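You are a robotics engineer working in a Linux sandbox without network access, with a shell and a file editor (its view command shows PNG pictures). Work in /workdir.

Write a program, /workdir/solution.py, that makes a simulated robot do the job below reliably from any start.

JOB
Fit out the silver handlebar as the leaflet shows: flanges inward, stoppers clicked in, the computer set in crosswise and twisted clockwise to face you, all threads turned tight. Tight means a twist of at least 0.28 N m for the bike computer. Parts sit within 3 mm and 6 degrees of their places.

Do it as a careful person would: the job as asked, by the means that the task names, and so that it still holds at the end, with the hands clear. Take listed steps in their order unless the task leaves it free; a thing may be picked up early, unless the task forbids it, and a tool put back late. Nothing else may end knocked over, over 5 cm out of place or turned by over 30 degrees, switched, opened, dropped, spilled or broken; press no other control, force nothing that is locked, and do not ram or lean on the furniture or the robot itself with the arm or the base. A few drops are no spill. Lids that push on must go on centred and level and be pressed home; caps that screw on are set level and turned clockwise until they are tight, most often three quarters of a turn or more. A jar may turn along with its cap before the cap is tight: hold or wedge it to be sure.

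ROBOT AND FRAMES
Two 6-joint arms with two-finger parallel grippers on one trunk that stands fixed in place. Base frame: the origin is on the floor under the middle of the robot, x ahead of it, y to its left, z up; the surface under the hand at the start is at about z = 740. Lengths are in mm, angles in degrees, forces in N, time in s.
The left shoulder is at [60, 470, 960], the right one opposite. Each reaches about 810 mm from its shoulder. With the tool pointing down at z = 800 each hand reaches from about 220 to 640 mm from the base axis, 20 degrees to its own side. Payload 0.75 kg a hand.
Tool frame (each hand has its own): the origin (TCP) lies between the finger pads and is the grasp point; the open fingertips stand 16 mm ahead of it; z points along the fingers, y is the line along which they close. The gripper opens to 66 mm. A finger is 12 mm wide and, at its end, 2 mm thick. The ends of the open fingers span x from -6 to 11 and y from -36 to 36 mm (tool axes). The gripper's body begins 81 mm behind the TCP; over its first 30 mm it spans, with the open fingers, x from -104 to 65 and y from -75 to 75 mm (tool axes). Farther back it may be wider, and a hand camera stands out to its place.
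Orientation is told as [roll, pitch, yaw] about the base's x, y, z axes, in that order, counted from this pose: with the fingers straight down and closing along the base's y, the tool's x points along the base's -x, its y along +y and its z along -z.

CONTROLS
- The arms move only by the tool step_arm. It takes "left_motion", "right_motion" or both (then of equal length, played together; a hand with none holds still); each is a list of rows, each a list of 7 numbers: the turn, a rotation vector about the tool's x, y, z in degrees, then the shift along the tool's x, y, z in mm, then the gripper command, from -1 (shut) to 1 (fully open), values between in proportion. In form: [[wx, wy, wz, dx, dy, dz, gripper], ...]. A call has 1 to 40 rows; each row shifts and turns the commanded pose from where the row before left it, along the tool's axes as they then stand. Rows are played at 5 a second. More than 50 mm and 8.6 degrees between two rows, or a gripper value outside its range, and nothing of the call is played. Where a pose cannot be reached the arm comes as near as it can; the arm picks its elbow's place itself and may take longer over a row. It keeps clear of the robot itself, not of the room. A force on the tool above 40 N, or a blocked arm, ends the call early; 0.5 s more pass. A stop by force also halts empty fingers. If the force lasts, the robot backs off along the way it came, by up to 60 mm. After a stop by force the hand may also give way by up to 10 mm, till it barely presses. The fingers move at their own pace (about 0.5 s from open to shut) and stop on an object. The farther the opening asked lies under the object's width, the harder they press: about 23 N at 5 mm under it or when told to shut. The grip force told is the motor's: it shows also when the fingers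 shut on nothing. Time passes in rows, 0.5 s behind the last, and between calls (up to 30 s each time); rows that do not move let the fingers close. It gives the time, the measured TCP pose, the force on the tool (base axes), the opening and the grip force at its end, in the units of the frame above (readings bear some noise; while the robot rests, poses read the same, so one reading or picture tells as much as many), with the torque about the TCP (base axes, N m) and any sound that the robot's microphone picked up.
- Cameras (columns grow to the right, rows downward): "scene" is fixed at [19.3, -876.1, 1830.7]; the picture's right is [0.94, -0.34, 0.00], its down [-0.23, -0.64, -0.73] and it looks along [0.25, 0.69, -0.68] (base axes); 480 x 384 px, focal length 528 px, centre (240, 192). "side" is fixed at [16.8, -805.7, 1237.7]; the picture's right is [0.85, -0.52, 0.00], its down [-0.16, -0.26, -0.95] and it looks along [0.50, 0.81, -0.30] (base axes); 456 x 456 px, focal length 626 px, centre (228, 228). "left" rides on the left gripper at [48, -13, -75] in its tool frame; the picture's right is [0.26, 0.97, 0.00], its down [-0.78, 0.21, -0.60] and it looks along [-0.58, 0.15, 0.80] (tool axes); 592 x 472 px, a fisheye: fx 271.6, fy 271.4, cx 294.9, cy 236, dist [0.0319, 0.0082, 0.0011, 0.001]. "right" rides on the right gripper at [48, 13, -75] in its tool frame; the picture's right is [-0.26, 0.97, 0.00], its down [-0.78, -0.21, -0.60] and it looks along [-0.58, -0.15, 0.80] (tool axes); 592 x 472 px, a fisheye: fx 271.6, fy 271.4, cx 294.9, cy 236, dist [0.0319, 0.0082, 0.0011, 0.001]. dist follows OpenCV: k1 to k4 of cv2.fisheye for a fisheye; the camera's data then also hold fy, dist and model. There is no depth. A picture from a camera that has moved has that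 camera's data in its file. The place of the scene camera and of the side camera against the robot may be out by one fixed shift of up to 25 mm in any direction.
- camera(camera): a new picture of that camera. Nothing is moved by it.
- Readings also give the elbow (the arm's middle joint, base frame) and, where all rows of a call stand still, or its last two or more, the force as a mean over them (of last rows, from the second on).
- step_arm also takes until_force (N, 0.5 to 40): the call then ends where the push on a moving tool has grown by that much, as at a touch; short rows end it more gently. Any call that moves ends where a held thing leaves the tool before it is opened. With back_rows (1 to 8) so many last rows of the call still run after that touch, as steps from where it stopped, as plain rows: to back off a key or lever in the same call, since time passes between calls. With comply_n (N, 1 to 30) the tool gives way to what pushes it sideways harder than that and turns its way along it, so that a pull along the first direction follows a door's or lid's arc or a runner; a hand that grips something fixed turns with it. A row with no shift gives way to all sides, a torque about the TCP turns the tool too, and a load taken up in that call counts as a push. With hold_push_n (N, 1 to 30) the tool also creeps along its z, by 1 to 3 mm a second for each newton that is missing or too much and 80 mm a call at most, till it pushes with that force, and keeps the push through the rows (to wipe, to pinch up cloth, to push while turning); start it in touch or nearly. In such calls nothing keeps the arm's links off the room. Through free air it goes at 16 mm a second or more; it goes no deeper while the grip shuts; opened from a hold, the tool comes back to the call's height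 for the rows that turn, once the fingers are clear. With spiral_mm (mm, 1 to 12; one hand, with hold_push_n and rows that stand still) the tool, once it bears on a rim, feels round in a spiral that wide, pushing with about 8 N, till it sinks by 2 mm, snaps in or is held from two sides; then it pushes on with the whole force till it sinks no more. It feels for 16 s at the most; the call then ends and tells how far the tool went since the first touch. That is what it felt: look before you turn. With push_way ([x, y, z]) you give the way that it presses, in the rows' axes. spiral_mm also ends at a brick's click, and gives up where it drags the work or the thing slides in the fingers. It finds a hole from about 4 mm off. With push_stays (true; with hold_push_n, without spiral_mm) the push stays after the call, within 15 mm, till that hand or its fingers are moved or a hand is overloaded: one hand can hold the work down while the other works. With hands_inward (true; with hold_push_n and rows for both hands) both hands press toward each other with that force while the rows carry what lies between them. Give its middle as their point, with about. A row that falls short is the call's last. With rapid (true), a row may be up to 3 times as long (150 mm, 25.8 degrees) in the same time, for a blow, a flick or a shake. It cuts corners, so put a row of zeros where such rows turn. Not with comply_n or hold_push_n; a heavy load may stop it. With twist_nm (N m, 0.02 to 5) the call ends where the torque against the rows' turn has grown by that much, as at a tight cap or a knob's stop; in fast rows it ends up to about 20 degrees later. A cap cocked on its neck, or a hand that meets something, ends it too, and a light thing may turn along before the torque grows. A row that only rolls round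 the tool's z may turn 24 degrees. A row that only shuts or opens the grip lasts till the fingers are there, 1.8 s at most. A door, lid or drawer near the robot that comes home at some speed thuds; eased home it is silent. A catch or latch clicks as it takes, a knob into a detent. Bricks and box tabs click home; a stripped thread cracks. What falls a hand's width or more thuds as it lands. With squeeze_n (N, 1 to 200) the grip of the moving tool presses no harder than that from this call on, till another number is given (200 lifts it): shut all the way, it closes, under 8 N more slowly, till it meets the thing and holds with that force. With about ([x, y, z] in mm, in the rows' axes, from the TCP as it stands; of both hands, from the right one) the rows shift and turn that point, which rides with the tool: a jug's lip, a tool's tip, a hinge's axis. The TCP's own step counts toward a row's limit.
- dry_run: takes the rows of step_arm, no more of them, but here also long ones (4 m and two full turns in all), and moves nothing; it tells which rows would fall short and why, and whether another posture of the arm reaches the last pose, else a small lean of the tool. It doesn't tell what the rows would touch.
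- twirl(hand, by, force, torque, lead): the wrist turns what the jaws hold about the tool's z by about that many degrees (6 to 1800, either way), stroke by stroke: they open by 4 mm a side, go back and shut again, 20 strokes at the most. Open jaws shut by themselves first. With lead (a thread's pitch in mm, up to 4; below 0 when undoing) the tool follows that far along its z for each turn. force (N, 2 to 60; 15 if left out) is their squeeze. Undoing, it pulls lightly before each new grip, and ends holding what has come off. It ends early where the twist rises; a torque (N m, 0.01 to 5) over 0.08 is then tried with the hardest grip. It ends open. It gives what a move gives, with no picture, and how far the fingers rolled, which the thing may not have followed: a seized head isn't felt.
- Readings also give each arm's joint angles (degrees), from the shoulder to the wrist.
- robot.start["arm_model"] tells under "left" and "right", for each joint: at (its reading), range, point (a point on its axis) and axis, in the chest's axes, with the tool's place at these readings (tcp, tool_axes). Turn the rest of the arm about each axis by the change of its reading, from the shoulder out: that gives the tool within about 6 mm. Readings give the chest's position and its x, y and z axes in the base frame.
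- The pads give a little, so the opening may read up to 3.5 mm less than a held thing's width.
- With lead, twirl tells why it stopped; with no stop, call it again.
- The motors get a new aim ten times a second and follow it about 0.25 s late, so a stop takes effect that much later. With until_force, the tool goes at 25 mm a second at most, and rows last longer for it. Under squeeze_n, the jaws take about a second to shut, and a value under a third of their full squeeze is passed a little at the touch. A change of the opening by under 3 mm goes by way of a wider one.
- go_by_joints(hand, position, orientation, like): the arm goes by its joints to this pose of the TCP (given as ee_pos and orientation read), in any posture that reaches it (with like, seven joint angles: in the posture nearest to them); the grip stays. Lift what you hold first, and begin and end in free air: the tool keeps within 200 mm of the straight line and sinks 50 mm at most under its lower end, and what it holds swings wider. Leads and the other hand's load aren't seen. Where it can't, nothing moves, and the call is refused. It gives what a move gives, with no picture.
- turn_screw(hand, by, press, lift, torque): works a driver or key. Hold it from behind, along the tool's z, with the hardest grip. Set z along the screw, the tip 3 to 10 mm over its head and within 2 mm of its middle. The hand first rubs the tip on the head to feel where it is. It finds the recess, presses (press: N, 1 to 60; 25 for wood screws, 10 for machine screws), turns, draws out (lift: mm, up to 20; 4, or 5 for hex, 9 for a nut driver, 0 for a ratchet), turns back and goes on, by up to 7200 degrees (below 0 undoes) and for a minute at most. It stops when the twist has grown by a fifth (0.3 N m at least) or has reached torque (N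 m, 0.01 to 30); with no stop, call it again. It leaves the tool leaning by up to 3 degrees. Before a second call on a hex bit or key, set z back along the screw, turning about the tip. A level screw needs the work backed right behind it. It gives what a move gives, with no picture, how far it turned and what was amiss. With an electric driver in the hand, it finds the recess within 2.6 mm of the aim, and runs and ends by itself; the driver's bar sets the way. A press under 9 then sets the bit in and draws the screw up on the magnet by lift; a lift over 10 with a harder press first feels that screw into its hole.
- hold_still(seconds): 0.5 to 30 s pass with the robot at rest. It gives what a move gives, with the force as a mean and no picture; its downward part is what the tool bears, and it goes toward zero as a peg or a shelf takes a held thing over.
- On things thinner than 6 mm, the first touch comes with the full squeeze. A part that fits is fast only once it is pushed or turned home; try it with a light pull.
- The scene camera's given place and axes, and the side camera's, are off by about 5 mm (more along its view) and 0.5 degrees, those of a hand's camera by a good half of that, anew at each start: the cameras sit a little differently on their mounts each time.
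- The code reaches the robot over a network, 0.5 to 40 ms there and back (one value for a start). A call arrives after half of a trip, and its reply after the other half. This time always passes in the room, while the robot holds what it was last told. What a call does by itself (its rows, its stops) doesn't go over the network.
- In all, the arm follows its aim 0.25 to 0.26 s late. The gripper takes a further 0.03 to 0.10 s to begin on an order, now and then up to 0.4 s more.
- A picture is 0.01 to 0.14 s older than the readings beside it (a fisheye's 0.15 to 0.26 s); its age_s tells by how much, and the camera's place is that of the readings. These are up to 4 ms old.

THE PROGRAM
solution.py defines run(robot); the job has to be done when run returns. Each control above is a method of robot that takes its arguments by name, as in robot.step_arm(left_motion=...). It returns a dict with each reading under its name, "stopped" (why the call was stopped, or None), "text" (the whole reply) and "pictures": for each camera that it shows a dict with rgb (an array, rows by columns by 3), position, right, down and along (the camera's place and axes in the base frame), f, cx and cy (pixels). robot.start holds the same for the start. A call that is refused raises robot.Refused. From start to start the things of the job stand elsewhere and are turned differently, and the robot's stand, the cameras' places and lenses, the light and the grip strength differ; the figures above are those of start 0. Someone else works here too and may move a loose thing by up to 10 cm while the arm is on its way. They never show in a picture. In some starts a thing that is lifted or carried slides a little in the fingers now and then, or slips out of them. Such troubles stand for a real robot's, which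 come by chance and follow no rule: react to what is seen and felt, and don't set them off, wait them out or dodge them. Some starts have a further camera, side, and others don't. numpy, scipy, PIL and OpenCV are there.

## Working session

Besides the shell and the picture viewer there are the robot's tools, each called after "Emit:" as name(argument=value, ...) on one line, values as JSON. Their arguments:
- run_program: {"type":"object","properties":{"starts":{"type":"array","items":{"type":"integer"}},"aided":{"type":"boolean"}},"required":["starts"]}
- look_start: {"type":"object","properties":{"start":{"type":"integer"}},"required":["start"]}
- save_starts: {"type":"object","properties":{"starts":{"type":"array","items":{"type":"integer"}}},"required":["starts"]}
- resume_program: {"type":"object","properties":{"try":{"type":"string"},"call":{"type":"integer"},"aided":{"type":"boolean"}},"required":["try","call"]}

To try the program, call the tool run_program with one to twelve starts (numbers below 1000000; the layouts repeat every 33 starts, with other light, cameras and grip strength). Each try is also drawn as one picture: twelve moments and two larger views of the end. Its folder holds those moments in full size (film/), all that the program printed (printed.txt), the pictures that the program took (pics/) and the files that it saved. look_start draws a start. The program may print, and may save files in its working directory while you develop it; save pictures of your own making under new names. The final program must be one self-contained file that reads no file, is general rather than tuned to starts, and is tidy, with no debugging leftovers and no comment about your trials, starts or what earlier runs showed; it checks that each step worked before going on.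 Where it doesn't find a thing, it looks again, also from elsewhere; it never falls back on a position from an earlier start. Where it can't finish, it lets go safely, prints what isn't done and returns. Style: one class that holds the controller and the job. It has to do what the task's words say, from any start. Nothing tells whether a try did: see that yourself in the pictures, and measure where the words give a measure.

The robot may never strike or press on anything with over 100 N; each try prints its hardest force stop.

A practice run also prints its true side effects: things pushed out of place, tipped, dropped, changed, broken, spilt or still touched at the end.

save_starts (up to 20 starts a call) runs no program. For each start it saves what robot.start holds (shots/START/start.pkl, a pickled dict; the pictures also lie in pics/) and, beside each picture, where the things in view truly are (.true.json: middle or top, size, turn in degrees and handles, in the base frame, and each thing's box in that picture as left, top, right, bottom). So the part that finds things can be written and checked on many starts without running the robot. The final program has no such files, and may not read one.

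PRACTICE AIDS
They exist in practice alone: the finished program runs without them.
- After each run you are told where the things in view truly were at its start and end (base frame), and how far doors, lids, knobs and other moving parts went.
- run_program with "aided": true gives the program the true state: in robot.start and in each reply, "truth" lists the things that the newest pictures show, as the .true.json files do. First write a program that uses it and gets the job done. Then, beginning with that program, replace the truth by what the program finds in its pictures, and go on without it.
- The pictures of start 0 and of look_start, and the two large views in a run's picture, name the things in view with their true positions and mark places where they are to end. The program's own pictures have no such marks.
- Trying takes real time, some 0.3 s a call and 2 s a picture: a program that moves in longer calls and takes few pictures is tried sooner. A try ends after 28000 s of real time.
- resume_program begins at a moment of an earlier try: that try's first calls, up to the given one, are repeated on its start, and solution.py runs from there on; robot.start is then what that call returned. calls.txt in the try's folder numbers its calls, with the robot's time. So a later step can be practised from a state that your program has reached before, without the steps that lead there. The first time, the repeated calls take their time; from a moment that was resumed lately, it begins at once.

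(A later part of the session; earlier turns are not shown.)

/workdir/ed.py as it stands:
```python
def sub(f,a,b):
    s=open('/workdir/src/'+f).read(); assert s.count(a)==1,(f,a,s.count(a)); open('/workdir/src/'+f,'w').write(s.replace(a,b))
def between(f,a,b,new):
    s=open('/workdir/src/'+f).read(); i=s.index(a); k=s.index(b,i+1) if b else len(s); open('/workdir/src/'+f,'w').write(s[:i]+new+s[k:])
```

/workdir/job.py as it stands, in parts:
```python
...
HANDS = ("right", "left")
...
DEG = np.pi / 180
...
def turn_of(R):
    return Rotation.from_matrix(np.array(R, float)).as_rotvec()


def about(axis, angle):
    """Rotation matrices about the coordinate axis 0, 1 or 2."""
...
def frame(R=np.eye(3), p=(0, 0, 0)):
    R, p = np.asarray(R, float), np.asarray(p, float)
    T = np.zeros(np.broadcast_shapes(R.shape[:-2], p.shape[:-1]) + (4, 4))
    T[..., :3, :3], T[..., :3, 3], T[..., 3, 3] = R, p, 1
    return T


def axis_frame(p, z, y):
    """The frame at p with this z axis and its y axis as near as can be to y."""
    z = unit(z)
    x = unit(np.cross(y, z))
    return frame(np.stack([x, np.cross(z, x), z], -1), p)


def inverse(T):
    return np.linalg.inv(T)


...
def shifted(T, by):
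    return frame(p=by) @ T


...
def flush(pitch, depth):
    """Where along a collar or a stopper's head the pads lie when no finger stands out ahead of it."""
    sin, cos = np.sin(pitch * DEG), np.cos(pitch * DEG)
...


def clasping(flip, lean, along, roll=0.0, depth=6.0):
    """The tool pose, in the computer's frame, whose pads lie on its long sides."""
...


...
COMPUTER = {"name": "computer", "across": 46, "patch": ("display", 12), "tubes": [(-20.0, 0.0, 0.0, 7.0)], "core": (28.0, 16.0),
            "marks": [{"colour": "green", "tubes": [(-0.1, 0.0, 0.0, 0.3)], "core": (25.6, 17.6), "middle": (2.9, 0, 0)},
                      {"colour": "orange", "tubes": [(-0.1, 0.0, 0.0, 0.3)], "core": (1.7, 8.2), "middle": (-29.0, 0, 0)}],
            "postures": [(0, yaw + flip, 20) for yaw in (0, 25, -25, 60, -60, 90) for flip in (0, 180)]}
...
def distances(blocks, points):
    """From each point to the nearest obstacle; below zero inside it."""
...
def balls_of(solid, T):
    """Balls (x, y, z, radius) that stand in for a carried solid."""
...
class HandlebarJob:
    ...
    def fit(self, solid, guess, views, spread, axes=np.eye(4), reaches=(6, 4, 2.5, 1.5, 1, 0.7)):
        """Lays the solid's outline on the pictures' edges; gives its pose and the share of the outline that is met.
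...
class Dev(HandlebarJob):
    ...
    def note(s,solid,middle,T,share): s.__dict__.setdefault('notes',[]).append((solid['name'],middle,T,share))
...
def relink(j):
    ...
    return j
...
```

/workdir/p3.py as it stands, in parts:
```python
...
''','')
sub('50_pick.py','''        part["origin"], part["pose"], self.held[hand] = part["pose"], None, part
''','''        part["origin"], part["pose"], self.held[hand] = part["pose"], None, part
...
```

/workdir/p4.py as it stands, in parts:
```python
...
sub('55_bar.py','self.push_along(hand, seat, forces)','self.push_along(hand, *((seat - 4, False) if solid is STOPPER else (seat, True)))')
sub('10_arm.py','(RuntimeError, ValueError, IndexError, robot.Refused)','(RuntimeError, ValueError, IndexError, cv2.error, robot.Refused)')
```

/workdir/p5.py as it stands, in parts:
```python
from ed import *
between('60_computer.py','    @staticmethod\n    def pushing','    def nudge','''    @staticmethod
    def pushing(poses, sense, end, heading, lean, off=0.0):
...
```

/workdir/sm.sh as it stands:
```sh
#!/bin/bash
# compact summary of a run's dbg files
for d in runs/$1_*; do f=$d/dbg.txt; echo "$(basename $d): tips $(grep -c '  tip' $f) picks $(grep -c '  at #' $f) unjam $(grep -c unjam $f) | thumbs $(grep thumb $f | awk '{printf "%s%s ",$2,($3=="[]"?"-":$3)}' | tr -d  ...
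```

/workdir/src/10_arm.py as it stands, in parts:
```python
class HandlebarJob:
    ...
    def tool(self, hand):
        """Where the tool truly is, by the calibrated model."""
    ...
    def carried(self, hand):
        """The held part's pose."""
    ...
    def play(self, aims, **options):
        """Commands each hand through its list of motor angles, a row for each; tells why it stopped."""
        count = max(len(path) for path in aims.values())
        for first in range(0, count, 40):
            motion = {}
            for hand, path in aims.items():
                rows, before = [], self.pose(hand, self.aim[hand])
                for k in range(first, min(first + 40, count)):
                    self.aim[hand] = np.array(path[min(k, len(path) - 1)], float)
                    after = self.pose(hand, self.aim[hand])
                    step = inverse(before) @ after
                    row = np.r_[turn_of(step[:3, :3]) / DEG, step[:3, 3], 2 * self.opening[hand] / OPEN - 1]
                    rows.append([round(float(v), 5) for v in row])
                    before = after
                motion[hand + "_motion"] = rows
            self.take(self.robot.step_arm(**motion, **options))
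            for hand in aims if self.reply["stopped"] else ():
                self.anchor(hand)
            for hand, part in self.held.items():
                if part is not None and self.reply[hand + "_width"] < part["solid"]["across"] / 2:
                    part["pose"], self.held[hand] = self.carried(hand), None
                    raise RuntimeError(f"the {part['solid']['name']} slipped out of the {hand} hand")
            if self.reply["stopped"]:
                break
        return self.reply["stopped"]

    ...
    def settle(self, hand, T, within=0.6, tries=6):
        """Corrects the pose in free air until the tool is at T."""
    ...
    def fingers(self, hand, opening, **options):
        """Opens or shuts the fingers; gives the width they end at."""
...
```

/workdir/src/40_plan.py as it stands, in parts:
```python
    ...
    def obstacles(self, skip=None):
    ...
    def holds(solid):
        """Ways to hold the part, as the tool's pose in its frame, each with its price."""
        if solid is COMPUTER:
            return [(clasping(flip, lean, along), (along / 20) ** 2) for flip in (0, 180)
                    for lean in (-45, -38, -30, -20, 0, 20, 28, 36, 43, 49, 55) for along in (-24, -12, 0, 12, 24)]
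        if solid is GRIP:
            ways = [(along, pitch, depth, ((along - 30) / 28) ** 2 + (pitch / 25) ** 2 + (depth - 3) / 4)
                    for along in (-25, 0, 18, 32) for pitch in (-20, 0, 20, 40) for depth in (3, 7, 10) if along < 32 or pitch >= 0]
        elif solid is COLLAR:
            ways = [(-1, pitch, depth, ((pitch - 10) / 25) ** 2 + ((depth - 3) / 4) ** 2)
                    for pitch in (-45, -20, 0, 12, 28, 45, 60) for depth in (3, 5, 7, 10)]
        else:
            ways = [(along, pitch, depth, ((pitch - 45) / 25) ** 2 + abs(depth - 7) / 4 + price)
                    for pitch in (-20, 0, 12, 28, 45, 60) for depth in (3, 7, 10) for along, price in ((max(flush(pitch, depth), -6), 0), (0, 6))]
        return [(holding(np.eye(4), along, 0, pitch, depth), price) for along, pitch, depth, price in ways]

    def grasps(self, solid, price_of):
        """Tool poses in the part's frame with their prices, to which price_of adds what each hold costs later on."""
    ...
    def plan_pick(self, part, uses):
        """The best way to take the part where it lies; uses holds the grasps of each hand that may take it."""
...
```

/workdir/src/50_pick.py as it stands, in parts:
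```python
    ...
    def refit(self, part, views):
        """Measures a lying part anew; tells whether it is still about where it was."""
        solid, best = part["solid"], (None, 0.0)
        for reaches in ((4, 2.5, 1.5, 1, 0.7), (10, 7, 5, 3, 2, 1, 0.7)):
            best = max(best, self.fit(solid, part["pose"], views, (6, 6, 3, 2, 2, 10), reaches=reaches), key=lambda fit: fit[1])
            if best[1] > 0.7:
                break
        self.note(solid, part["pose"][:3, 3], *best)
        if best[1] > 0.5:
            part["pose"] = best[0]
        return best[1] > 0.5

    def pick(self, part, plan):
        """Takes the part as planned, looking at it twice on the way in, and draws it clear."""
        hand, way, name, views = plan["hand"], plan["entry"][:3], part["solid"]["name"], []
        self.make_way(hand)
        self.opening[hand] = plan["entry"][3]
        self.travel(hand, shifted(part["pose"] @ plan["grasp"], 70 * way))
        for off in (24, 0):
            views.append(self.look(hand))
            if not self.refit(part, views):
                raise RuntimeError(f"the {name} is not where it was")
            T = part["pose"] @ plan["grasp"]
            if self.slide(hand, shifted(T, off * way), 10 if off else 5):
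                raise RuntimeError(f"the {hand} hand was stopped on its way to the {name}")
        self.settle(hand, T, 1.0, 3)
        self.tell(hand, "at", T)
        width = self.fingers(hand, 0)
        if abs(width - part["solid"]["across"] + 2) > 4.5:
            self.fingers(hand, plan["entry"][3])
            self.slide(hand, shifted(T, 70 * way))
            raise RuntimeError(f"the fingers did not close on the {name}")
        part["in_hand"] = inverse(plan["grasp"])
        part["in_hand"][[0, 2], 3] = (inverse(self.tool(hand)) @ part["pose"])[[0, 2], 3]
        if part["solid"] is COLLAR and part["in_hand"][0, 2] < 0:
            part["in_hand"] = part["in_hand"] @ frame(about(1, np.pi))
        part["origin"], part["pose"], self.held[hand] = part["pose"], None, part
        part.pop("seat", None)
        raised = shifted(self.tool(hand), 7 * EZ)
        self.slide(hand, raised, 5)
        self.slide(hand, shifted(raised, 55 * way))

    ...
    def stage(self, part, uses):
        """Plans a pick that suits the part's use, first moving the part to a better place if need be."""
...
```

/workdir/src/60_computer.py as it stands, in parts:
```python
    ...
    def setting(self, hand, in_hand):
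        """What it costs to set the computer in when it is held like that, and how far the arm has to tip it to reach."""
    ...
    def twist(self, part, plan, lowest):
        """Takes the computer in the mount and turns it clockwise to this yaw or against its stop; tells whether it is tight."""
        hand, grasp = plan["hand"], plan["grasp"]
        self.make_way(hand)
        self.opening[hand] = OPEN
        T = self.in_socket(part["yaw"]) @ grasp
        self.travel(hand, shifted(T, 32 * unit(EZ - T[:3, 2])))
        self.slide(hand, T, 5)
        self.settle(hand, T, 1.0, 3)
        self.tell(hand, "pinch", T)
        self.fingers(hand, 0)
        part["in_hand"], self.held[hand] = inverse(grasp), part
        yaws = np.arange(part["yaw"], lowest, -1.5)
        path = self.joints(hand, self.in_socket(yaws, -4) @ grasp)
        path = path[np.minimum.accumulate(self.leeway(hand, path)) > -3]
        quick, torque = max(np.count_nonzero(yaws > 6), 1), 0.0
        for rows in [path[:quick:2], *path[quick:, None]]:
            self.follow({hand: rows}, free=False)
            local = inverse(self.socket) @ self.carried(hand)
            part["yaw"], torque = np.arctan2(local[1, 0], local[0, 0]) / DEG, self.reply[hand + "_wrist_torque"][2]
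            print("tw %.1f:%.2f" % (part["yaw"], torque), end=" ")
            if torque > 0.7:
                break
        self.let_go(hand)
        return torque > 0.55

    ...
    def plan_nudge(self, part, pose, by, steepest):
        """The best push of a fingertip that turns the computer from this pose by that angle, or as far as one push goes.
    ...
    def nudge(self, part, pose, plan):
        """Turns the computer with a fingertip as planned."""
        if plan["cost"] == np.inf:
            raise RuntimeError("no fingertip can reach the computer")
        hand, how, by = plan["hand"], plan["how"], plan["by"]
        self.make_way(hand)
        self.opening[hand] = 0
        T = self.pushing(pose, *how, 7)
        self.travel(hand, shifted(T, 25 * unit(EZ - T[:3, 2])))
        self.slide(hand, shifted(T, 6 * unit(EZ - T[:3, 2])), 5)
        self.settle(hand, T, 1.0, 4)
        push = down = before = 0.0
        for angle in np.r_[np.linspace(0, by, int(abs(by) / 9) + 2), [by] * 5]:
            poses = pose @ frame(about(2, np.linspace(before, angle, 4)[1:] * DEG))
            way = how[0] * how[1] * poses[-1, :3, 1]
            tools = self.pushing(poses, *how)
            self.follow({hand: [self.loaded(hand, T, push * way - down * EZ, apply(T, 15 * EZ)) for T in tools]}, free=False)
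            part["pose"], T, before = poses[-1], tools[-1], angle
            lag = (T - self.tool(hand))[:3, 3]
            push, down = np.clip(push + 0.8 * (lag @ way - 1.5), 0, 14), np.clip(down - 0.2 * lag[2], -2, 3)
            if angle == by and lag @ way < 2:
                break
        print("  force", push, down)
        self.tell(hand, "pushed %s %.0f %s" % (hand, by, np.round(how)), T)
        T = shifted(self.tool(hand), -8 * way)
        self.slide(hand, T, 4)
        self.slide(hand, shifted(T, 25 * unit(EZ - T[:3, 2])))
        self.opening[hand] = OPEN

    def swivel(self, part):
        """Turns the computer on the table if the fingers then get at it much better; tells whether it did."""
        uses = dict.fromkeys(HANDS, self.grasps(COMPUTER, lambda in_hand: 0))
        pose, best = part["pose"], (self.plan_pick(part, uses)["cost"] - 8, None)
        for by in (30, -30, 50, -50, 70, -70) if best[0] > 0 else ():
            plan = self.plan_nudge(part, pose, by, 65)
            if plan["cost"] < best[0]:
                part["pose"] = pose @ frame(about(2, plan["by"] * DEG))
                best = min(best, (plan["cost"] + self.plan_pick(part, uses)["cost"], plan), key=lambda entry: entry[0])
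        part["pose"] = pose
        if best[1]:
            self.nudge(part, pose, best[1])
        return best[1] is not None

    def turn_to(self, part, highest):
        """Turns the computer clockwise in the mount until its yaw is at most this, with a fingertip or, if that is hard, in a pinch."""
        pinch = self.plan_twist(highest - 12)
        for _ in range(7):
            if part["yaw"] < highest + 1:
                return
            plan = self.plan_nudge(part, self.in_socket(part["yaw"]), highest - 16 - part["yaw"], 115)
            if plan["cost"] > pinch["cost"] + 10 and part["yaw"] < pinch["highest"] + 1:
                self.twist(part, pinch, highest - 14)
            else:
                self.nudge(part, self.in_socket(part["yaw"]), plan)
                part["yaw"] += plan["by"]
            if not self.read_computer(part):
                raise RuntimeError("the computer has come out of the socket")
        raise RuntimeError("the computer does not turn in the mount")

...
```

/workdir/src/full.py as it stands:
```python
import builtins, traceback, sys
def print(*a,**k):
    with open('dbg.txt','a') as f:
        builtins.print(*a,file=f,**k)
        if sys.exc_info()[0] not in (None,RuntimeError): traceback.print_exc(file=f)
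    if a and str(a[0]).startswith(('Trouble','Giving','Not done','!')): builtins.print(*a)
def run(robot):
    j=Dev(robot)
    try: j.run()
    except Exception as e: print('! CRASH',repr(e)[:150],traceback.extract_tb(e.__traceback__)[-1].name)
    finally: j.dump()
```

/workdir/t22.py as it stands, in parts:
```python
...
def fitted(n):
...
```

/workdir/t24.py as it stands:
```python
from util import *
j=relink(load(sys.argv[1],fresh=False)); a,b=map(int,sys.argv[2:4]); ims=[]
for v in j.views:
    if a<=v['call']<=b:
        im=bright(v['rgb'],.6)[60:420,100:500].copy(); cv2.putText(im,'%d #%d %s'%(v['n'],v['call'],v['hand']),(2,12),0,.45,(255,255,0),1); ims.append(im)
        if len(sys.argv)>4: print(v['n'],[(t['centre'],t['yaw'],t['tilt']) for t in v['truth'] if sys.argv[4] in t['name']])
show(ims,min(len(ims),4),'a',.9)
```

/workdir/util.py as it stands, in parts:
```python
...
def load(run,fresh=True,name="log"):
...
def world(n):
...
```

View /workdir/view/a.png

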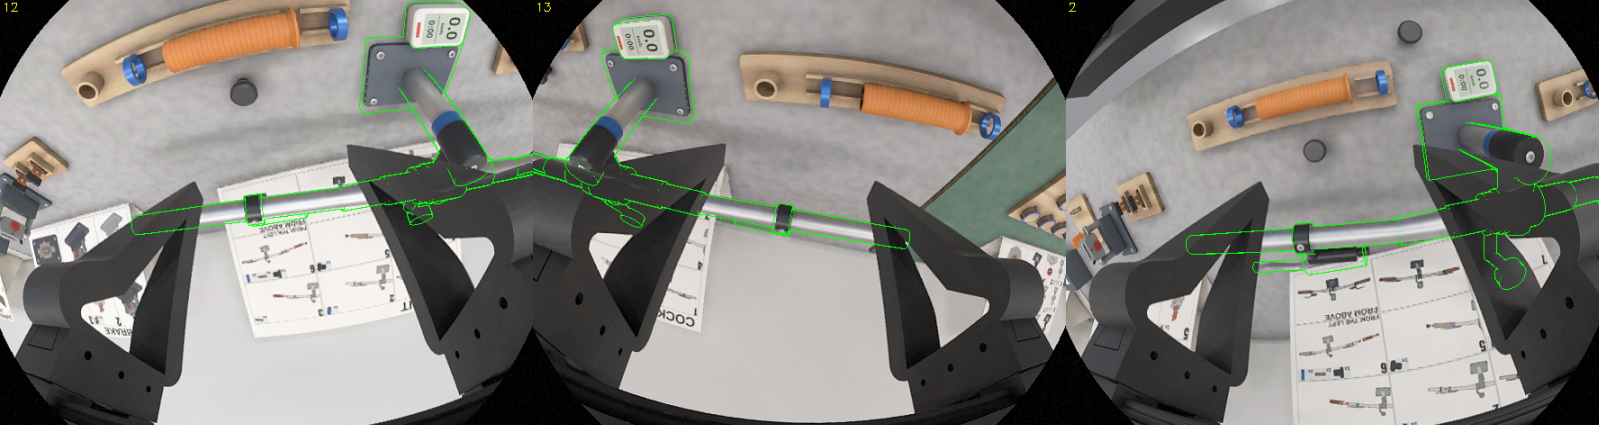

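```bash
cd /workdir && nproc && python3 - <<'E'
from ed import *
sub('40_plan.py','''            return [(clasping(flip, lean, along), (along / 20) ** 2) for flip in (0, 180)
                    for lean in (-45, -38, -30, -20, 0, 20, 28, 36, 43, 49, 55) for along in (-24, -12, 0, 12, 24)]''',
'''            return [(clasping(flip, lean, along, roll, 6 - 0.4 * abs(roll)), (along / 20) ** 2 + abs(roll) / 2) for flip in (0, 180)
                    for lean in (-45, -38, -30, -20, 0, 20, 28, 36, 43, 49, 55) for along in (-24, -12, 0, 12, 24) for roll in (0, -10, 10)]''')
sub('50_pick.py','''        part["in_hand"] = inverse(plan["grasp"])
        part["in_hand"][[0, 2], 3] = (inverse(self.tool(hand)) @ part["pose"])[[0, 2], 3]
''','''        planned, middle = inverse(plan["grasp"]), (inverse(self.tool(hand)) @ part["pose"])[:3, 3]
        part["in_hand"] = axis_frame(middle * (1, 0, 1), planned[:3, 2] * (1, 0, 1), planned[:3, 1])
''')
between('50_pick.py','''        self.note(solid, part["pose"][:3, 3], *best)''','    def pick','''        self.note(solid, part["pose"][:3, 3], *best)
        latest = self.fit(solid, best[0], views[-1:], np.full(6, 0.5), reaches=(1,))[1] if best[1] > 0.5 else 0.0
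        print("  refit %s %.2f %.2f" % (solid["name"], best[1], latest))
        if latest > 0.25:
            part["pose"] = best[0]
        return latest > 0.25

''')
sub('10_arm.py','''                    part["pose"], self.held[hand] = self.carried(hand), None
''','''                    part["pose"], self.held[hand] = self.carried(hand), None
                    self.fingers(hand, part["solid"]["across"] + 14)
''')
f='60_computer.py'
sub(f,'self.settle(hand, T, 1.0, 3)','self.settle(hand, T, 1.8, 8)')
sub(f,'self.settle(hand, T, 1.0, 4)','self.settle(hand, T, 1.8, 8)')
between(f,'    def swivel','    def turn_to','''    def swivel(self, part):
        """Turns the computer on the table if it has the room and the fingers then get at it much better; tells whether it did."""
        uses = dict.fromkeys(HANDS, self.grasps(COMPUTER, lambda in_hand: 0))
        pose, best = part["pose"], (self.plan_pick(part, uses)["cost"] - 8, None)
        for by in (30, -30, 50, -50, 70, -70) if best[0] > 0 else ():
            plan = self.plan_nudge(part, pose, by, 65)
            if plan["cost"] < best[0]:
                halfway, part["pose"] = pose @ frame(about(2, np.array([0.5, 1]) * plan["by"] * DEG))
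                swept = np.vstack([balls_of(COMPUTER, halfway), balls_of(COMPUTER, part["pose"])])
                if (distances(self.obstacles(part)[1:], swept[:, :3]) > swept[:, 3] - 3).all():
                    best = min(best, (plan["cost"] + self.plan_pick(part, uses)["cost"], plan), key=lambda entry: entry[0])
        part["pose"] = pose
        if best[1]:
            self.nudge(part, pose, best[1])
        return best[1] is not None

''')
E
./build.sh full.py; cat > t32.py <<'E'
from t22 import *
def staged(j,part):
    log=[]
    def pick(p,plan): log.append('relay:%s r%.0f c%.0f'%(plan['hand'][0],np.arcsin(plan['grasp'][2,1])/DEG,plan['cost'])); j.rel=plan
    def set_down(*a): part['pose']=j.rel['place']
    def nudge(p,pose,plan): log.append('swivel%.0f'%plan['by']); part['pose']=pose@frame(about(2,.85*plan['by']*DEG))
    j.pick,j.set_down,j.nudge=pick,set_down,nudge
    try: p=j.stage(part,j.uses); log.append('%s r%.0f c%.0f'%(p['hand'][0],np.arcsin(p['grasp'][2,1])/DEG,p['cost']))
    except RuntimeError as e: log.append('FAIL')
    return ' '.join(log)
if __name__=='__main__':
  rng=np.random.default_rng(1)
  for n in map(int,sys.argv[2:] or range(33)):
    T=[p for p in world(n).parts if p['solid'] is COMPUTER][0]['pose']; j=fitted(n); part={'solid':COMPUTER,'pose':T}; j.parts.append(part); t=time.time()
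    j.uses={hand: j.grasps(COMPUTER, lambda in_hand: j.setting(hand, in_hand)[0]) for hand in HANDS}
    out=[staged(j,part)]
    while len(out)<1+int(sys.argv[1]):
        a=rng.uniform(0,7); P=shifted(T,rng.uniform(50,100)*np.array([np.cos(a),np.sin(a),0])); b=balls_of(COMPUTER,P)
        if (distances(j.obstacles(part)[1:],b[:,:3])>b[:,3]+3).all(): part['pose']=P; out.append('(%d,%d) '%tuple(P[:2,3])+staged(j,part))
    sys.stdout.write('%d %.0fs %s\n'%(n,time.time()-t,' | '.join(out))); sys.stdout.flush()
E
python3 t32.py 0
```

```text
2
0 16s relay:l r0 c8 l r0 c8
1 1s l r0 c9
2 1s r r0 c5
3 1s l r0 c7
4 6s swivel30 relay:r r0 c12 l r0 c6
5 4s relay:l r0 c8 r r0 c8
6 20s relay:r r0 c2 r r0 c1
7 9s relay:r r0 c7 l r0 c4
8 1s r r0 c8
9 1s r r0 c6
10 1s r r0 c8
11 8s relay:r r0 c7 r r0 c6
12 7s relay:r r0 c13 r r0 c12
13 8s swivel27 relay:r r0 c5 r r0 c1
14 14s swivel30 relay:r r0 c9 l r0 c5
15 12s l r10 c16
16 17s relay:l r0 c6 r r0 c3
17 1s r r0 c5
18 0s r r0 c17
19 1s r r0 c9
20 3s r r0 c14
21 1s l r0 c11
22 0s r r0 c13
23 1s l r0 c8
24 1s r r0 c3
25 1s r r0 c9
26 1s l r0 c7
27 20s relay:r r0 c7 r r0 c6
28 17s relay:r r0 c2 r r0 c2
29 1s l r0 c8
30 1s r r0 c4
31 1s r r0 c5
32 1s l r0 c11
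```

```bash
cd /workdir && python3 mock.py 035_start4 2>&1 | grep -v '^ ' | tail -4; (nice python3 t32.py 4 > o1.txt 2>&1 &)
```

```text
no hand can get at the computer
```

Emit:
run_program(starts=[48,33,36,39,42], aided=true)

```text
start 48: the program ran to its end; ended at 666 s after 444 calls; force stops 0; side effects: none; picture: runs/040_start48/film.png
truly, at the start (base frame, mm): lock collar middle [339.0, 396.0, 772.0], turned -169.0 degrees; lock collar middle [378.0, 212.0, 772.0], turned 12.0 degrees; flanged grip middle [359.0, 304.0, 772.0], turned 7.0 degrees; lock collar middle [346.0, -120.0, 772.0], turned 176.0 degrees; lock collar middle [337.0, -308.0, 772.0], turned -3.0 degrees; flanged grip middle [341.0, -215.0, 772.0], turned -7.0 degrees; bar end stopper middle [288.0, -70.0, 753.0], turned -90.0 degrees; bar end stopper middle [410.0, -220.0, 753.0], turned -26.0 degrees; bike computer middle [358.0, 0.0, 750.0], turned 4.0 degrees; right grip rest middle [340.0, -252.0, 756.0], turned -93.0 degrees; left grip rest middle [367.0, 267.0, 756.0], turned -78.0 degrees; handlebar leaflet middle [682.0, -106.0, 873.0], turned -86.0 degrees
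truly, at the end (base frame, mm): lock collar middle [477.0, 216.0, 865.0], turned 6.0 degrees; lock collar middle [464.0, 338.0, 865.0], turned 6.0 degrees; flanged grip middle [471.0, 277.0, 865.0], turned -174.0 degrees; lock collar middle [477.0, -246.0, 865.0], turned -6.0 degrees; lock collar middle [464.0, -368.0, 865.0], turned 174.0 degrees; flanged grip middle [471.0, -307.0, 865.0], turned -6.0 degrees; bar end stopper middle [464.0, 339.0, 865.0], turned -174.0 degrees; bar end stopper middle [464.0, -369.0, 865.0], turned 174.0 degrees; bike computer middle [568.0, -15.0, 887.0], turned -90.0 degrees; finned pad middle [400.0, -561.0, 771.0], turned -90.0 degrees; finned pad middle [400.0, -613.0, 771.0], turned -90.0 degrees; pad board middle [400.0, -585.0, 752.0], turned -90.0 degrees; cassette lockring middle [298.0, 672.0, 765.0], turned -90.0 degrees; sprocket spacer middle [380.0, 692.0, 767.0], turned -90.0 degrees; sprocket spacer middle [450.0, 656.0, 767.0], turned -90.0 degrees; right grip rest middle [341.0, -252.0, 756.0], turned -93.0 degrees

start 33: the program ran to its end; ended at 570 s after 434 calls; force stops 0; side effects: none; picture: runs/040_start33/film.png
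truly, at the start (base frame, mm): lock collar middle [373.0, 439.0, 772.0], turned -162.0 degrees; lock collar middle [435.0, 262.0, 772.0], turned 19.0 degrees; flanged grip middle [404.0, 350.0, 772.0], turned 15.0 degrees; lock collar middle [510.0, -16.0, 772.0], turned 171.0 degrees; lock collar middle [484.0, -202.0, 772.0], turned -8.0 degrees; flanged grip middle [497.0, -109.0, 772.0], turned -12.0 degrees; bar end stopper middle [419.0, 508.0, 753.0], turned -96.0 degrees; bar end stopper middle [383.0, -91.0, 753.0], turned -2.0 degrees; bike computer middle [405.0, 74.0, 750.0], turned -35.0 degrees; right grip rest middle [492.0, -146.0, 756.0], turned -98.0 degrees; left grip rest middle [416.0, 315.0, 756.0], turned -71.0 degrees
truly, at the end (base frame, mm): lock collar middle [577.0, 316.0, 865.0], turned 6.0 degrees; lock collar middle [564.0, 438.0, 865.0], turned 6.0 degrees; flanged grip middle [571.0, 377.0, 865.0], turned 6.0 degrees; lock collar middle [577.0, -146.0, 865.0], turned -6.0 degrees; lock collar middle [565.0, -268.0, 865.0], turned -6.0 degrees; flanged grip middle [571.0, -207.0, 865.0], turned 174.0 degrees; bar end stopper middle [564.0, 439.0, 865.0], turned -174.0 degrees; bar end stopper middle [564.0, -269.0, 865.0], turned 174.0 degrees; bike computer middle [668.0, 85.0, 887.0], turned -89.0 degrees; finned pad middle [500.0, -513.0, 771.0], turned -90.0 degrees; finned pad middle [500.0, -461.0, 771.0], turned -90.0 degrees; pad board middle [500.0, -485.0, 752.0], turned -90.0 degrees; left grip rest middle [415.0, 315.0, 756.0], turned -71.0 degrees; cassette lockring middle [398.0, 772.0, 765.0], turned -90.0 degrees; pin board middle [500.0, -755.0, 754.0], turned -90.0 degrees

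start 36: the program ran to its end; ended at 621 s after 439 calls; force stops 0; side effects: none; picture: runs/040_start36/film.png
truly, at the start (base frame, mm): lock collar middle [425.0, 474.0, 772.0], turned 178.0 degrees; lock collar middle [422.0, 286.0, 772.0], turned -1.0 degrees; flanged grip middle [423.0, 380.0, 772.0], turned -5.0 degrees; lock collar middle [361.0, -21.0, 772.0], turned -172.0 degrees; lock collar middle [399.0, -205.0, 772.0], turned -168.0 degrees; flanged grip middle [380.0, -113.0, 772.0], turned -168.0 degrees; bar end stopper middle [318.0, 387.0, 753.0], turned -63.0 degrees; bar end stopper middle [362.0, -248.0, 752.0], turned -51.0 degrees; bike computer middle [325.0, 115.0, 750.0], turned -138.0 degrees; finned pad middle [450.0, -461.0, 771.0], turned -90.0 degrees; finned pad middle [450.0, -513.0, 771.0], turned -90.0 degrees; pad board middle [450.0, -485.0, 752.0], turned -90.0 degrees; left grip rest middle [423.0, 343.0, 756.0], turned -91.0 degrees; pin board middle [450.0, -755.0, 754.0], turned -90.0 degrees; brake leaflet middle [729.0, -620.0, 873.0], turned -90.0 degrees; right grip rest middle [387.0, -149.0, 756.0], turned -78.0 degrees
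truly, at the end (base frame, mm): lock collar middle [527.0, 316.0, 865.0], turned 6.0 degrees; lock collar middle [514.0, 438.0, 865.0], turned 4.0 degrees; flanged grip middle [521.0, 377.0, 865.0], turned 6.0 degrees; lock collar middle [527.0, -146.0, 865.0], turned -6.0 degrees; lock collar middle [514.0, -268.0, 865.0], turned 174.0 degrees; flanged grip middle [521.0, -207.0, 865.0], turned -6.0 degrees; bar end stopper middle [514.0, 439.0, 865.0], turned 6.0 degrees; bar end stopper middle [514.0, -269.0, 865.0], turned -6.0 degrees; bike computer middle [618.0, 85.0, 887.0], turned -89.0 degrees; finned pad middle [450.0, -513.0, 771.0], turned -90.0 degrees; finned pad middle [450.0, -461.0, 771.0], turned -90.0 degrees; pad board middle [450.0, -485.0, 752.0], turned -90.0 degrees; left grip rest middle [423.0, 343.0, 756.0], turned -91.0 degrees; cassette lockring middle [348.0, 772.0, 765.0], turned -90.0 degrees; pin board middle [450.0, -755.0, 754.0], turned -90.0 degrees

start 39: the program ran to its end; ended at 675 s after 452 calls; force stops 0; side effects: none; picture: runs/040_start39/film.png
truly, at the start (base frame, mm): lock collar middle [349.0, 335.0, 772.0], turned 173.0 degrees; lock collar middle [330.0, 148.0, 772.0], turned -6.0 degrees; flanged grip middle [340.0, 241.0, 772.0], turned -10.0 degrees; lock collar middle [403.0, -113.0, 772.0], turned -178.0 degrees; lock collar middle [414.0, -300.0, 772.0], turned 3.0 degrees; flanged grip middle [408.0, -207.0, 772.0], turned -1.0 degrees; bar end stopper middle [346.0, 400.0, 753.0], turned -138.0 degrees; bar end stopper middle [274.0, -368.0, 753.0], turned 48.0 degrees; bike computer middle [305.0, -89.0, 750.0], turned 146.0 degrees; left grip rest middle [336.0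, 205.0, 756.0], turned -96.0 degrees; right grip rest middle [411.0, -244.0, 756.0], turned -86.0 degrees; handlebar leaflet middle [658.0, 86.0, 873.0], turned -83.0 degrees
truly, at the end (base frame, mm): lock collar middle [477.0, 216.0, 865.0], turned 6.0 degrees; lock collar middle [464.0, 338.0, 865.0], turned 6.0 degrees; flanged grip middle [471.0, 277.0, 865.0], turned -173.0 degrees; lock collar middle [477.0, -246.0, 865.0], turned -6.0 degrees; lock collar middle [464.0, -368.0, 865.0], turned -6.0 degrees; flanged grip middle [471.0, -307.0, 865.0], turned 174.0 degrees; bar end stopper middle [464.0, 339.0, 865.0], turned -174.0 degrees; bar end stopper middle [464.0, -369.0, 865.0], turned 174.0 degrees; bike computer middle [568.0, -15.0, 887.0], turned -89.0 degrees; finned pad middle [400.0, -561.0, 771.0], turned -90.0 degrees; finned pad middle [400.0, -613.0, 771.0], turned -90.0 degrees; pad board middle [400.0, -585.0, 752.0], turned -90.0 degrees; cassette lockring middle [298.0, 672.0, 765.0], turned -90.0 degrees; sprocket spacer middle [450.0, 656.0, 767.0], turned -90.0 degrees; eleven tooth sprocket middle [298.0, 757.0, 766.0], turned -90.0 degrees; right grip rest middle [411.0, -244.0, 756.0], turned -87.0 degrees

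start 42: the program ran to its end; ended at 810 s after 601 calls; force stops 0; side effects: none; picture: runs/040_start42/film.png
truly, at the start (base frame, mm): lock collar middle [421.0, 240.0, 772.0], turned 156.0 degrees; lock collar middle [349.0, 66.0, 772.0], turned -23.0 degrees; flanged grip middle [385.0, 152.0, 772.0], turned -27.0 degrees; lock collar middle [400.0, -158.0, 772.0], turned 179.0 degrees; lock collar middle [400.0, -346.0, 772.0], turned 0.0 degrees; flanged grip middle [400.0, -253.0, 772.0], turned -4.0 degrees; bar end stopper middle [497.0, 60.0, 753.0], turned 2.0 degrees; bar end stopper middle [464.0, -264.0, 753.0], turned -67.0 degrees; bike computer middle [309.0, -197.0, 750.0], turned -154.0 degrees; left grip rest middle [370.0, 118.0, 756.0], turned -113.0 degrees; right grip rest middle [400.0, -290.0, 756.0], turned -90.0 degrees; handlebar leaflet middle [711.0, 7.0, 873.0], turned -100.0 degrees
truly, at the end (base frame, mm): lock collar middle [527.0, 166.0, 865.0], turned 6.0 degrees; lock collar middle [514.0, 289.0, 865.0], turned -175.0 degrees; flanged grip middle [521.0, 227.0, 865.0], turned 6.0 degrees; lock collar middle [527.0, -296.0, 865.0], turned -6.0 degrees; lock collar middle [515.0, -418.0, 865.0], turned 175.0 degrees; flanged grip middle [521.0, -357.0, 865.0], turned -6.0 degrees; bar end stopper middle [514.0, 289.0, 865.0], turned -174.0 degrees; bar end stopper middle [514.0, -419.0, 865.0], turned 174.0 degrees; bike computer middle [618.0, -65.0, 887.0], turned -89.0 degrees; cassette lockring middle [348.0, 622.0, 765.0], turned -90.0 degrees; finned pad middle [450.0, -611.0, 771.0], turned -90.0 degrees; finned pad middle [450.0, -663.0, 771.0], turned -90.0 degrees; eleven tooth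 sprocket middle [348.0, 707.0, 766.0], turned -90.0 degrees; sprocket spacer middle [500.0, 606.0, 767.0], turned -90.0 degrees; pad board middle [450.0, -635.0, 752.0], turned -90.0 degrees; right grip rest middle [398.0, -290.0, 756.0], turned -90.0 degrees
Trouble: the computer cannot be brought over the mount.
```

```bash
cd /workdir; ./sm.sh 040; cat runs/040*/dbg.txt | grep refit | awk '{print $2,$4}' | sort | awk '{a[$1]=a[$1]" "$2} END{for(k in a) print k, substr(a[k],1,70)}'; for s in 42 33 48; do echo == $s; sed -n '/Fitted the left stopper/,$p' runs/040_start$s/dbg.txt | grep -v refit| cut -c1-170; done; grep -c FAIL o1.txt; grep FAIL o1.txt; wc -l o1.txt
```

```text
040_start33: tips 8 picks 9 unjam 4 | thumbs 9snap 9snap  | gaps 5.1 0.8 0.5 1.4 1.8 5.3 0.3 6.3 0.8 -1.3 1.2 1.2 5.0 0.1  | over 2 reads 90.9 8.6 0.9 
040_start36: tips 8 picks 9 unjam 2 | thumbs 9snap 9snap  | gaps 5.6 1.8 -0.0 1.5 1.4 8.5 0.6 7.1 0.9 3.1 1.1 3.0 1.7 6.0 0.4  | over 2 reads 90.4 22.9 0.4 
040_start39: tips 8 picks 10 unjam 1 | thumbs 9snap 9snap  | gaps 5.2 1.3 0.2 2.1 1.7 6.8 0.4 2.9 1.2 -0.3 1.5 1.5 5.0 0.9  | over 3 reads 91.0 62.8 1.0 
040_start42: tips 8 picks 10 unjam 1 | thumbs 9snap 9snap  | gaps 4.2 1.7 -0.0 1.2 1.4 5.0 0.1 1.8 2.2 -0.1 2.3 1.9 3.5 0.1  | over 14 reads 91.5 53.0 1.5 
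040_start48: tips 8 picks 9 unjam 3 | thumbs 9snap 9snap  | gaps 5.6 0.9 2.4 1.8 1.4 5.9 -0.0 5.3 0.7 -1.0 1.2 1.2 4.1 0.1  | over 2 reads 90.5 58.7 0.5 
computer  0.91 0.92 0.98 0.98 0.98 1.00 1.00 1.00 1.00 1.00 1.00 1.00 1.00 1.00
stopper  0.87 0.87 0.88 0.91 0.93 0.93 0.94 0.94 0.94 0.95 0.96 0.97 0.98 0.98
grip  0.90 0.90 0.92 0.92 0.92 0.92 0.92 0.92 0.93 0.93 0.93 0.94 0.94 0.94
collar  0.86 0.88 0.90 0.90 0.92 0.92 0.93 0.93 0.94 0.94 0.94 0.94 0.94 0.95
== 42
Fitted the left stopper.
MARK step8 call 367 t 521.3
  at #383 [ 0.4  -0.77 -0.17 -0.14  0.02  0.13] F [1.1, 2.2, -2.8] w 61.8
  over 12 #391 [-0.85  1.11  0.01 -0.05  0.02  0.21] F [-6.9, -2.8, -0.4] w 44.9
  over 12 #397 [ 0.1  -0.34 -0.22 -0.09 -0.01 -0.23] F [-0.9, -0.1, -1.2] w 44.9
  over 12 #406 [-0.16 -0.44  0.29 -0.37 -0.14  0.18] F [-6.5, -3.4, 0.3] w 44.9
  over 12 #414 [-0.3  -0.13 -0.35  0.01 -0.03  0.09] F [7.8, 3.3, -1.1] w 44.9
  over 10 #421 [ 0.01  0.64  0.63  0.44 -0.03 -0.1 ] F [1.7, -0.2, 1.2] w 44.9
  over 10 #429 [ 0.09 -0.29 -0.47 -0.05 -0.15  0.12] F [8.9, 3.3, -1.2] w 44.9
  over 10 #438 [-0.54  0.53  1.89  0.5   0.11 -0.02] F [-6.8, -3.3, 0.5] w 44.9
  over 10 #447 [ 0.45  0.12 -0.99  0.27 -0.19 -0.04] F [2.6, 0.2, 0.8] w 44.9
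  over 10 #454 [-0.04 -0.24 -0.78  0.33 -0.01 -0.4 ] F [2.2, 1.0, 0.8] w 44.9
  over 10 #463 [-0.27 -0.45 -0.93  0.25  0.28 -0.19] F [4.6, 1.6, 1.9] w 44.9
  over 10 #472 [-0.14  0.06 -0.81  0.07  0.18  0.12] F [5.6, 2.4, -1.9] w 44.9
  over 10 #481 [ 0.05 -0.05 -0.8   0.03 -0.07  0.  ] F [3.3, 2.2, 0.4] w 44.9
Trouble: the computer cannot be brought over the mount.
  at #546 [-0.86  0.13 -0.04  0.08 -0.14 -0.15] F [-0.9, -0.1, -1.7] w 62.1
  over 12 #553 [-0.02  0.44 -1.26  0.35  0.55 -0.14] F [-0.9, -0.4, 0.3] w 44.8
  over 12 #562 [ 0.6   0.67  0.68  0.25 -0.09 -0.07] F [10.6, 4.5, -2.1] w 44.8
  read 91.5 [0.1  0.02 0.32] [-0.25 -0.01] 1.0 ([618.0, -65.0, 888.0], 1.0, 0)
  force 4.304163162915396 0.3845939469943232
  pushed right -38 [-1.  1. 26. 43.] #580 [-0.07  2.19  1.3  -0.07 -0.23  0.28] F [-6.8, -1.0, -2.1] w 0.3
  read 53.0 [-0.16  0.12 -0.03] [ 0.06 -0.14] 1.0 ([618.0, -65.0, 888.0], -37.0, 0)
  pinch #589 [-0.52 -0.18  0.66 -0.21  0.18  0.28] F [-7.3, -3.2, 0.3] w 65.9
tw 8.1:0.27 tw 5.2:0.30 tw 3.5:0.30 tw 2.3:0.35 tw 1.2:0.76   read 1.5 [-0.46 -0.38 -0.31] [0.24 0.17] 1.0 ([618.0, -65.0, 887.0], -89.0, 0)
Fitted the computer.
MARK step9 call 600 t 805.1
== 33
Fitted the left stopper.
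MARK step8 call 353 t 466.2
  at #367 [-0.58  0.48 -0.4  -0.07 -0.12 -0.19] F [-1.3, 1.1, -0.3] w 62.1
  over 28 #378 [ 0.62 -1.18  0.35 -0.3  -0.01  0.08] F [5.7, -3.1, -0.8] w 45.5
  over 28 #387 [-0.62  0.67 -0.44  0.12  0.21  0.15] F [0.6, -0.3, -2.6] w 45.5
  read 90.9 [ 0.37  0.03 -0.04] [-0.14 -0.19] 1.0 ([668.0, 85.0, 888.0], 1.0, 0)
  force 12.232146929502354 0.2288890674844425
  pushed left -93 [ -1.   1. -33.  43.] #414 [ 2.23  2.32  0.58  0.11 -0.29  0.01] F [5.0, 8.1, -2.5] w 0.0
  read 8.6 [-0.58  0.19 -0.31] [ 0.23 -0.16] 1.0 ([668.0, 85.0, 887.0], -81.0, 0)
  pinch #421 [-0.67 -0.52 -1.18 -0.04  0.37 -0.02] F [-6.8, 6.4, -0.1] w 66.1
tw 8.8:-0.12 tw 5.9:0.39 tw 4.0:0.27 tw 2.7:0.42 tw 1.3:0.34 tw 0.2:0.95   read 0.9 [-0.56  0.33 -0.55] [ 0.22 -0.26] 1.0 ([668.0, 85.0, 887.0], -89.0, 0)
Fitted the computer.
MARK step9 call 433 t 566.1
== 48
Fitted the left stopper.
MARK step8 call 373 t 528.9
  at #387 [ 0.36 -0.38  0.67  0.05 -0.21 -0.01] F [0.0, 1.1, -1.9] w 62.1
  over 14 #396 [-0.14 -0.63 -0.42 -0.15  0.18 -0.03] F [-2.4, 2.3, 0.2] w 46.1
  over 14 #403 [-0.28 -0.26  0.39  0.1  -0.11 -0.27] F [3.2, -1.5, -1.6] w 46.1
  read 90.5 [1.45 0.62 0.5 ] [-0.2   0.23] 1.0 ([568.0, -15.0, 888.0], 0.0, 0)
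  force 0.0 -0.5741496000937558
  pushed left -29 [ -1.   1. -24.  36.] #421 [-2.02 -3.41  0.49 -0.25 -0.08 -0.22] F [-6.9, 5.3, 0.4] w 0.0
  read 58.7 [0.86 1.64 0.37] [0.08 0.21] 1.0 ([568.0, -15.0, 888.0], -31.0, 0)
  pinch #431 [-0.64 -0.02  0.24  0.1   0.1  -0.21] F [-4.6, -3.7, 0.6] w 65.9
tw 7.8:0.28 tw 5.0:0.31 tw 3.2:0.28 tw 2.0:0.29 tw 0.7:0.33 tw -0.2:0.86   read 0.5 [-0.66  1.46  0.08] [0.04 0.03] 1.0 ([568.0, -15.0, 887.0], -90.0, 0)
Fitted the computer.
MARK step9 call 443 t 661.0
1
2 3s r r0 c5 | (215,-336) FAIL | (260,-350) r r0 c7 | (261,-337) r r0 c7 | (280,-395) r r0 c5
33 o1.txt
```

```bash
cd /workdir && python3 t24.py 040_start42 384 420 "bike computer"; python3 - <<'E'
from util import *
j=relink(load('040_start42',fresh=False))
for n in [n for n in j.notes if n[0]=='computer'][:26]: print((n[1]-j.socket[:3,3]).round(1),None if n[2] is None else ((n[2][:3,3]-j.socket[:3,3]).round(1),(turn_of(about(2,-np.pi/2)@n[2][:3,:3])/DEG).round(1)),round(n[3],2))
E
cat o1.txt | cut -c1-260 | head -33
```

```text
74 [([619.0, -64.0, 912.0], 0.0, 12)]
75 [([616.0, -64.0, 899.0], 1.0, 12)]
76 [([617.0, -66.0, 892.0], 0.0, 13)]
77 [([617.0, -67.0, 892.0], 1.0, 13)]
78 [([616.0, -66.0, 892.0], 1.0, 13)]
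79 [([617.0, -66.0, 913.0], 1.0, 11)]
[-307.6 -134.9 -126.4] (array([-309.5, -132.3, -122.1]), array([   0.1,    0.2, -154.4])) 0.98
[-309.5 -132.3 -122.1] (array([-309.3, -131.9, -121.4]), array([   0.4,    0.2, -154.4])) 1.0
[-309.3 -131.9 -121.4] (array([-309.3, -131.9, -121.5]), array([   0.6,    0.4, -154.5])) 1.0
[-1.1 -1.4 41.6] (array([-1. ,  0.8, 40.2]), array([-11. ,   4.3,  -1.3])) 0.73
[-4.3  0.8 27.4] (array([-4.4,  2.2, 27.3]), array([-11.7,   0.1,   1.1])) 0.8
[-3.5 -0.6 21.2] (array([-3.1, -0.4, 20.4]), array([-12. ,   4.5,   1.6])) 0.38
[-3.8 -0.7 21.7] (array([-3.3, -0.4, 21.3]), array([-12.5,   3.5,   1. ])) 0.37
[-4.1 -0.3 21.1] (array([-3.8, -0.4, 19.7]), array([-12.1,   3.4,   0.2])) 0.28
[-3.3 -0.4 42.7] (array([-3.3,  3.9, 40.7]), array([-9. ,  2.7, -1.8])) 0.28
[-3.1  0.1 26.5] (array([-2.9,  5.1, 25.5]), array([-9.6,  3.1,  1.4])) 0.39
[-2.8 -0.6 20.7] (array([-2.5, -0.5, 19.7]), array([-10.6,   4.2,   0.3])) 0.34
[-3.9  0.7 22.2] (array([-3.6,  0.9, 21.2]), array([-10.2,   3.7,   0.2])) 0.34
[-2.5 -0.1 20.5] (array([-2.2,  4.8, 19. ]), array([-10.2,   4. ,   0. ])) 0.35
[-3.  -0.2 46.6] (array([-2.9, -0.3, 45.4]), array([-10.9,   2.3,   0.8])) 0.15
[-3.  -0.5 26.3] (array([-2.8, -0.5, 25.4]), array([-9.2,  3.2, -0.4])) 0.24
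[-3.1 -0.7 20.4] (array([-2.8, -0.4, 19.9]), array([-11.2,   3.3,  -1.8])) 0.33
[-2.7 -0.6 20.3] (array([-2.4, -5.5, 19.7]), array([-10.7,   3.4,  -1.8])) 0.34
[-3.1 -0.4 20.5] (array([-2.9,  2.7, 22.6]), array([-10.8,  -3.7,   0.3])) 0.11
[-309.7 -134.6 -118.4] (array([-310.9, -132.1, -121.7]), array([  -0.1,    0.9, -154.4])) 0.99
[-310.9 -132.1 -121.7] (array([-310.5, -131.5, -121.4]), array([   0.4,    0.3, -154.5])) 1.0
[-310.5 -131.5 -121.4] (array([-310.4, -131.5, -121.4]), array([   0.6,    0.4, -154.5])) 0.99
[-3.5 -1.  42.9] (array([-3.9, -1.7, 42.6]), array([-11.6,  -0.1,   0.4])) 0.81
[-3.7  0.5 25.7] (array([-3.6,  0.7, 26.1]), array([-11.7,  -1.3,  -0.6])) 0.7
[-2.8  0.8 23.4] (array([-2.9,  0.3, 23.1]), array([-11.9,   0.8,   1.3])) 0.85
[ 0.   0.  16.1] (array([-0. ,  0.1, 16.4]), array([ 0. , -0.3,  1.5])) 1.0
[ 0.   0.  16.1] (array([-0.2, -0.1, 16.1]), array([  0.1,   0. , -37.1])) 1.0
0 19s relay:l r0 c8 l r0 c8 | (316,32) l r0 c10 | (364,132) l r0 c11 | (365,40) l r0 c11 | (344,140) l r0 c11
1 46s l r0 c9 | (242,152) l r0 c6 | (322,147) relay:l r0 c3 r r0 c2 | (290,153) l r0 c7 | (313,36) relay:l r0 c3 r r0 c2
2 3s r r0 c5 | (215,-336) FAIL | (260,-350) r r0 c7 | (261,-337) r r0 c7 | (280,-395) r r0 c5
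3 13s l r0 c7 | (285,27) l r0 c9 | (272,111) l r0 c6 | (304,24) relay:l r0 c4 l r0 c3 | (291,61) l r0 c8
4 35s swivel30 relay:r r0 c12 l r0 c6 | (482,-268) swivel44 relay:r r0 c11 l r0 c6 | (496,-91) swivel-61 relay:r r10 c29 l r0 c5 | (488,-126) swivel50 relay:r r0 c10 l r0 c6 | (481,-97) swivel50 relay:r r0 c17 l r0 c5
5 67s relay:l r0 c8 r r0 c8 | (391,24) r r10 c24 | (284,41) relay:r r0 c8 r r0 c6 | (307,21) relay:r r0 c8 r r0 c6 | (350,36) r r0 c13
6 124s relay:r r0 c2 r r0 c1 | (247,-56) r r0 c7 | (312,-147) relay:r r0 c2 r r0 c1 | (258,-70) r r0 c7 | (286,-20) relay:r r0 c2 r r0 c1
7 51s relay:r r0 c7 l r0 c4 | (240,-140) relay:r r-10 c27 l r0 c5 | (307,-250) relay:r r0 c7 l r0 c4 | (269,-216) relay:r r0 c11 l r0 c4 | (364,-140) relay:r r10 c18 l r0 c4
8 25s r r0 c8 | (309,-56) r r0 c10 | (301,-23) relay:r r0 c4 r r0 c3 | (331,-164) r r0 c7 | (259,-74) r r0 c9
9 9s r r0 c6 | (304,-269) r r0 c7 | (256,-272) relay:r r0 c6 r r0 c3 | (240,-196) relay:r r0 c10 r r0 c4 | (282,-136) relay:r r0 c4 r r0 c3
10 26s r r0 c8 | (254,61) r r0 c8 | (251,-85) r r0 c4 | (304,53) relay:l r0 c3 r r0 c2 | (258,74) r r0 c9
11 38s relay:r r0 c7 r r0 c6 | (317,-152) relay:r r0 c7 r r0 c6 | (429,-91) r r0 c13 | (422,-56) relay:r r0 c14 r r0 c6 | (276,-83) relay:r r0 c7 r r0 c6
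12 31s relay:r r0 c13 r r0 c12 | (314,-7) relay:r r0 c13 r r0 c12 | (421,55) relay:l r0 c14 r r0 c13 | (338,-8) relay:r r0 c13 r r0 c12 | (415,51) relay:l r0 c14 r r0 c13
13 54s swivel27 relay:r r0 c5 r r0 c1 | (415,-340) relay:r r0 c7 r r0 c1 | (446,-362) swivel27 relay:r r0 c8 r r0 c1 | (425,-230) swivel44 r r-10 c13 | (444,-376) swivel25 relay:r r0 c10 r r0 c1
14 96s swivel30 relay:r r0 c9 l r0 c5 | (536,-134) swivel47 relay:r r0 c11 l r0 c4 | (533,-98) swivel50 relay:r r10 c27 l r0 c4 | (550,-100) swivel47 swivel8 relay:r r10 c27 l r0 c4 | (471,-87) swivel47 l r0 c12
15 27s l r10 c16 | (334,49) l r0 c7 | (334,-46) r r0 c5 | (274,11) r r0 c6 | (264,-9) r r0 c12
16 52s relay:l r0 c6 r r0 c3 | (267,166) relay:l r0 c8 r r0 c4 | (230,191) swivel-30 relay:l r0 c8 r r0 c3 | (245,137) swivel-30 relay:l r0 c7 r r0 c4 | (243,119) swivel-30 relay:l r0 c7 r r0 c4
17 2s r r0 c5 | (271,-101) l r0 c6 | (293,-108) r r0 c4 | (316,22) r r0 c5 | (276,-119) l r0 c6
18 1s r r0 c17 | (302,-200) r r0 c14 | (342,-184) r r0 c16 | (315,-308) r r0 c14 | (292,-243) r r0 c14
19 28s r r0 c9 | (240,-246) relay:r r0 c12 r r0 c8 | (288,-338) relay:r r0 c8 r r0 c6 | (219,-246) relay:r r10 c27 r r0 c7 | (297,-358) r r0 c14
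20 19s r r0 c14 | (320,-160) r r0 c14 | (270,-187) relay:r r0 c24 r r10 c12 | (302,-267) r r0 c19 | (289,-142) r r0 c25
21 1s l r0 c11 | (362,362) l r0 c11 | (410,340) l r0 c11 | (326,255) l r0 c11 | (323,262) l r0 c11
22 12s r r0 c13 | (438,31) r r0 c11 | (397,32) r r0 c12 | (373,-86) relay:r r0 c7 r r0 c6 | (457,12) r r0 c11
23 41s l r0 c8 | (272,128) relay:l r0 c6 l r0 c4 | (294,71) l r0 c12 | (390,66) l r0 c11 | (261,94) relay:r r0 c8 l r0 c5
24 1s r r0 c3 | (247,-93) r r0 c3 | (331,-65) r r0 c3 | (265,-175) r r0 c3 | (243,-73) r r0 c3
25 30s r r0 c9 | (405,-170) relay:r r0 c7 r r0 c6 | (337,-42) r r0 c11 | (251,-80) r r0 c8 | (314,-60) r r0 c9
26 34s l r0 c7 | (236,65) l r0 c7 | (227,124) l r0 c7 | (254,100) l r0 c7 | (378,40) relay:l r0 c7 l r0 c4
27 150s relay:r r0 c7 r r0 c6 | (344,22) relay:l r0 c7 r r0 c6 | (354,-100) relay:r r0 c7 r r0 c6 | (382,-96) relay:r r0 c7 r r0 c6 | (317,21) relay:l r0 c7 r r0 c6
28 24s relay:r r0 c2 r r0 c2 | (249,-28) l r0 c7 | (229,-31) l r0 c7 | (271,11) l r0 c6 | (264,-83) l r0 c6
29 94s l r0 c8 | (268,154) l r0 c14 | (277,11) l r0 c7 | (257,44) relay:l r-10 c13 l r0 c4 | (316,13) relay:l r0 c6 l r0 c4
30 68s r r0 c4 | (226,-5) relay:r r-10 c29 r r0 c1 | (249,-87) swivel30 r r0 c4 | (343,-88) r r0 c4 | (342,-106) r r0 c4
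31 1s r r0 c5 | (478,-232) r r0 c5 | (503,-357) r r0 c6 | (492,-226) r r0 c5 | (510,-230) r r0 c5
32 80s l r0 c11 | (314,13) relay:l r0 c7 r r0 c7 | (297,0) relay:r r0 c7 r r0 c6 | (307,20) relay:l r0 c7 r r0 c7 | (270,49) relay:l r0 c7 r r0 c7
```

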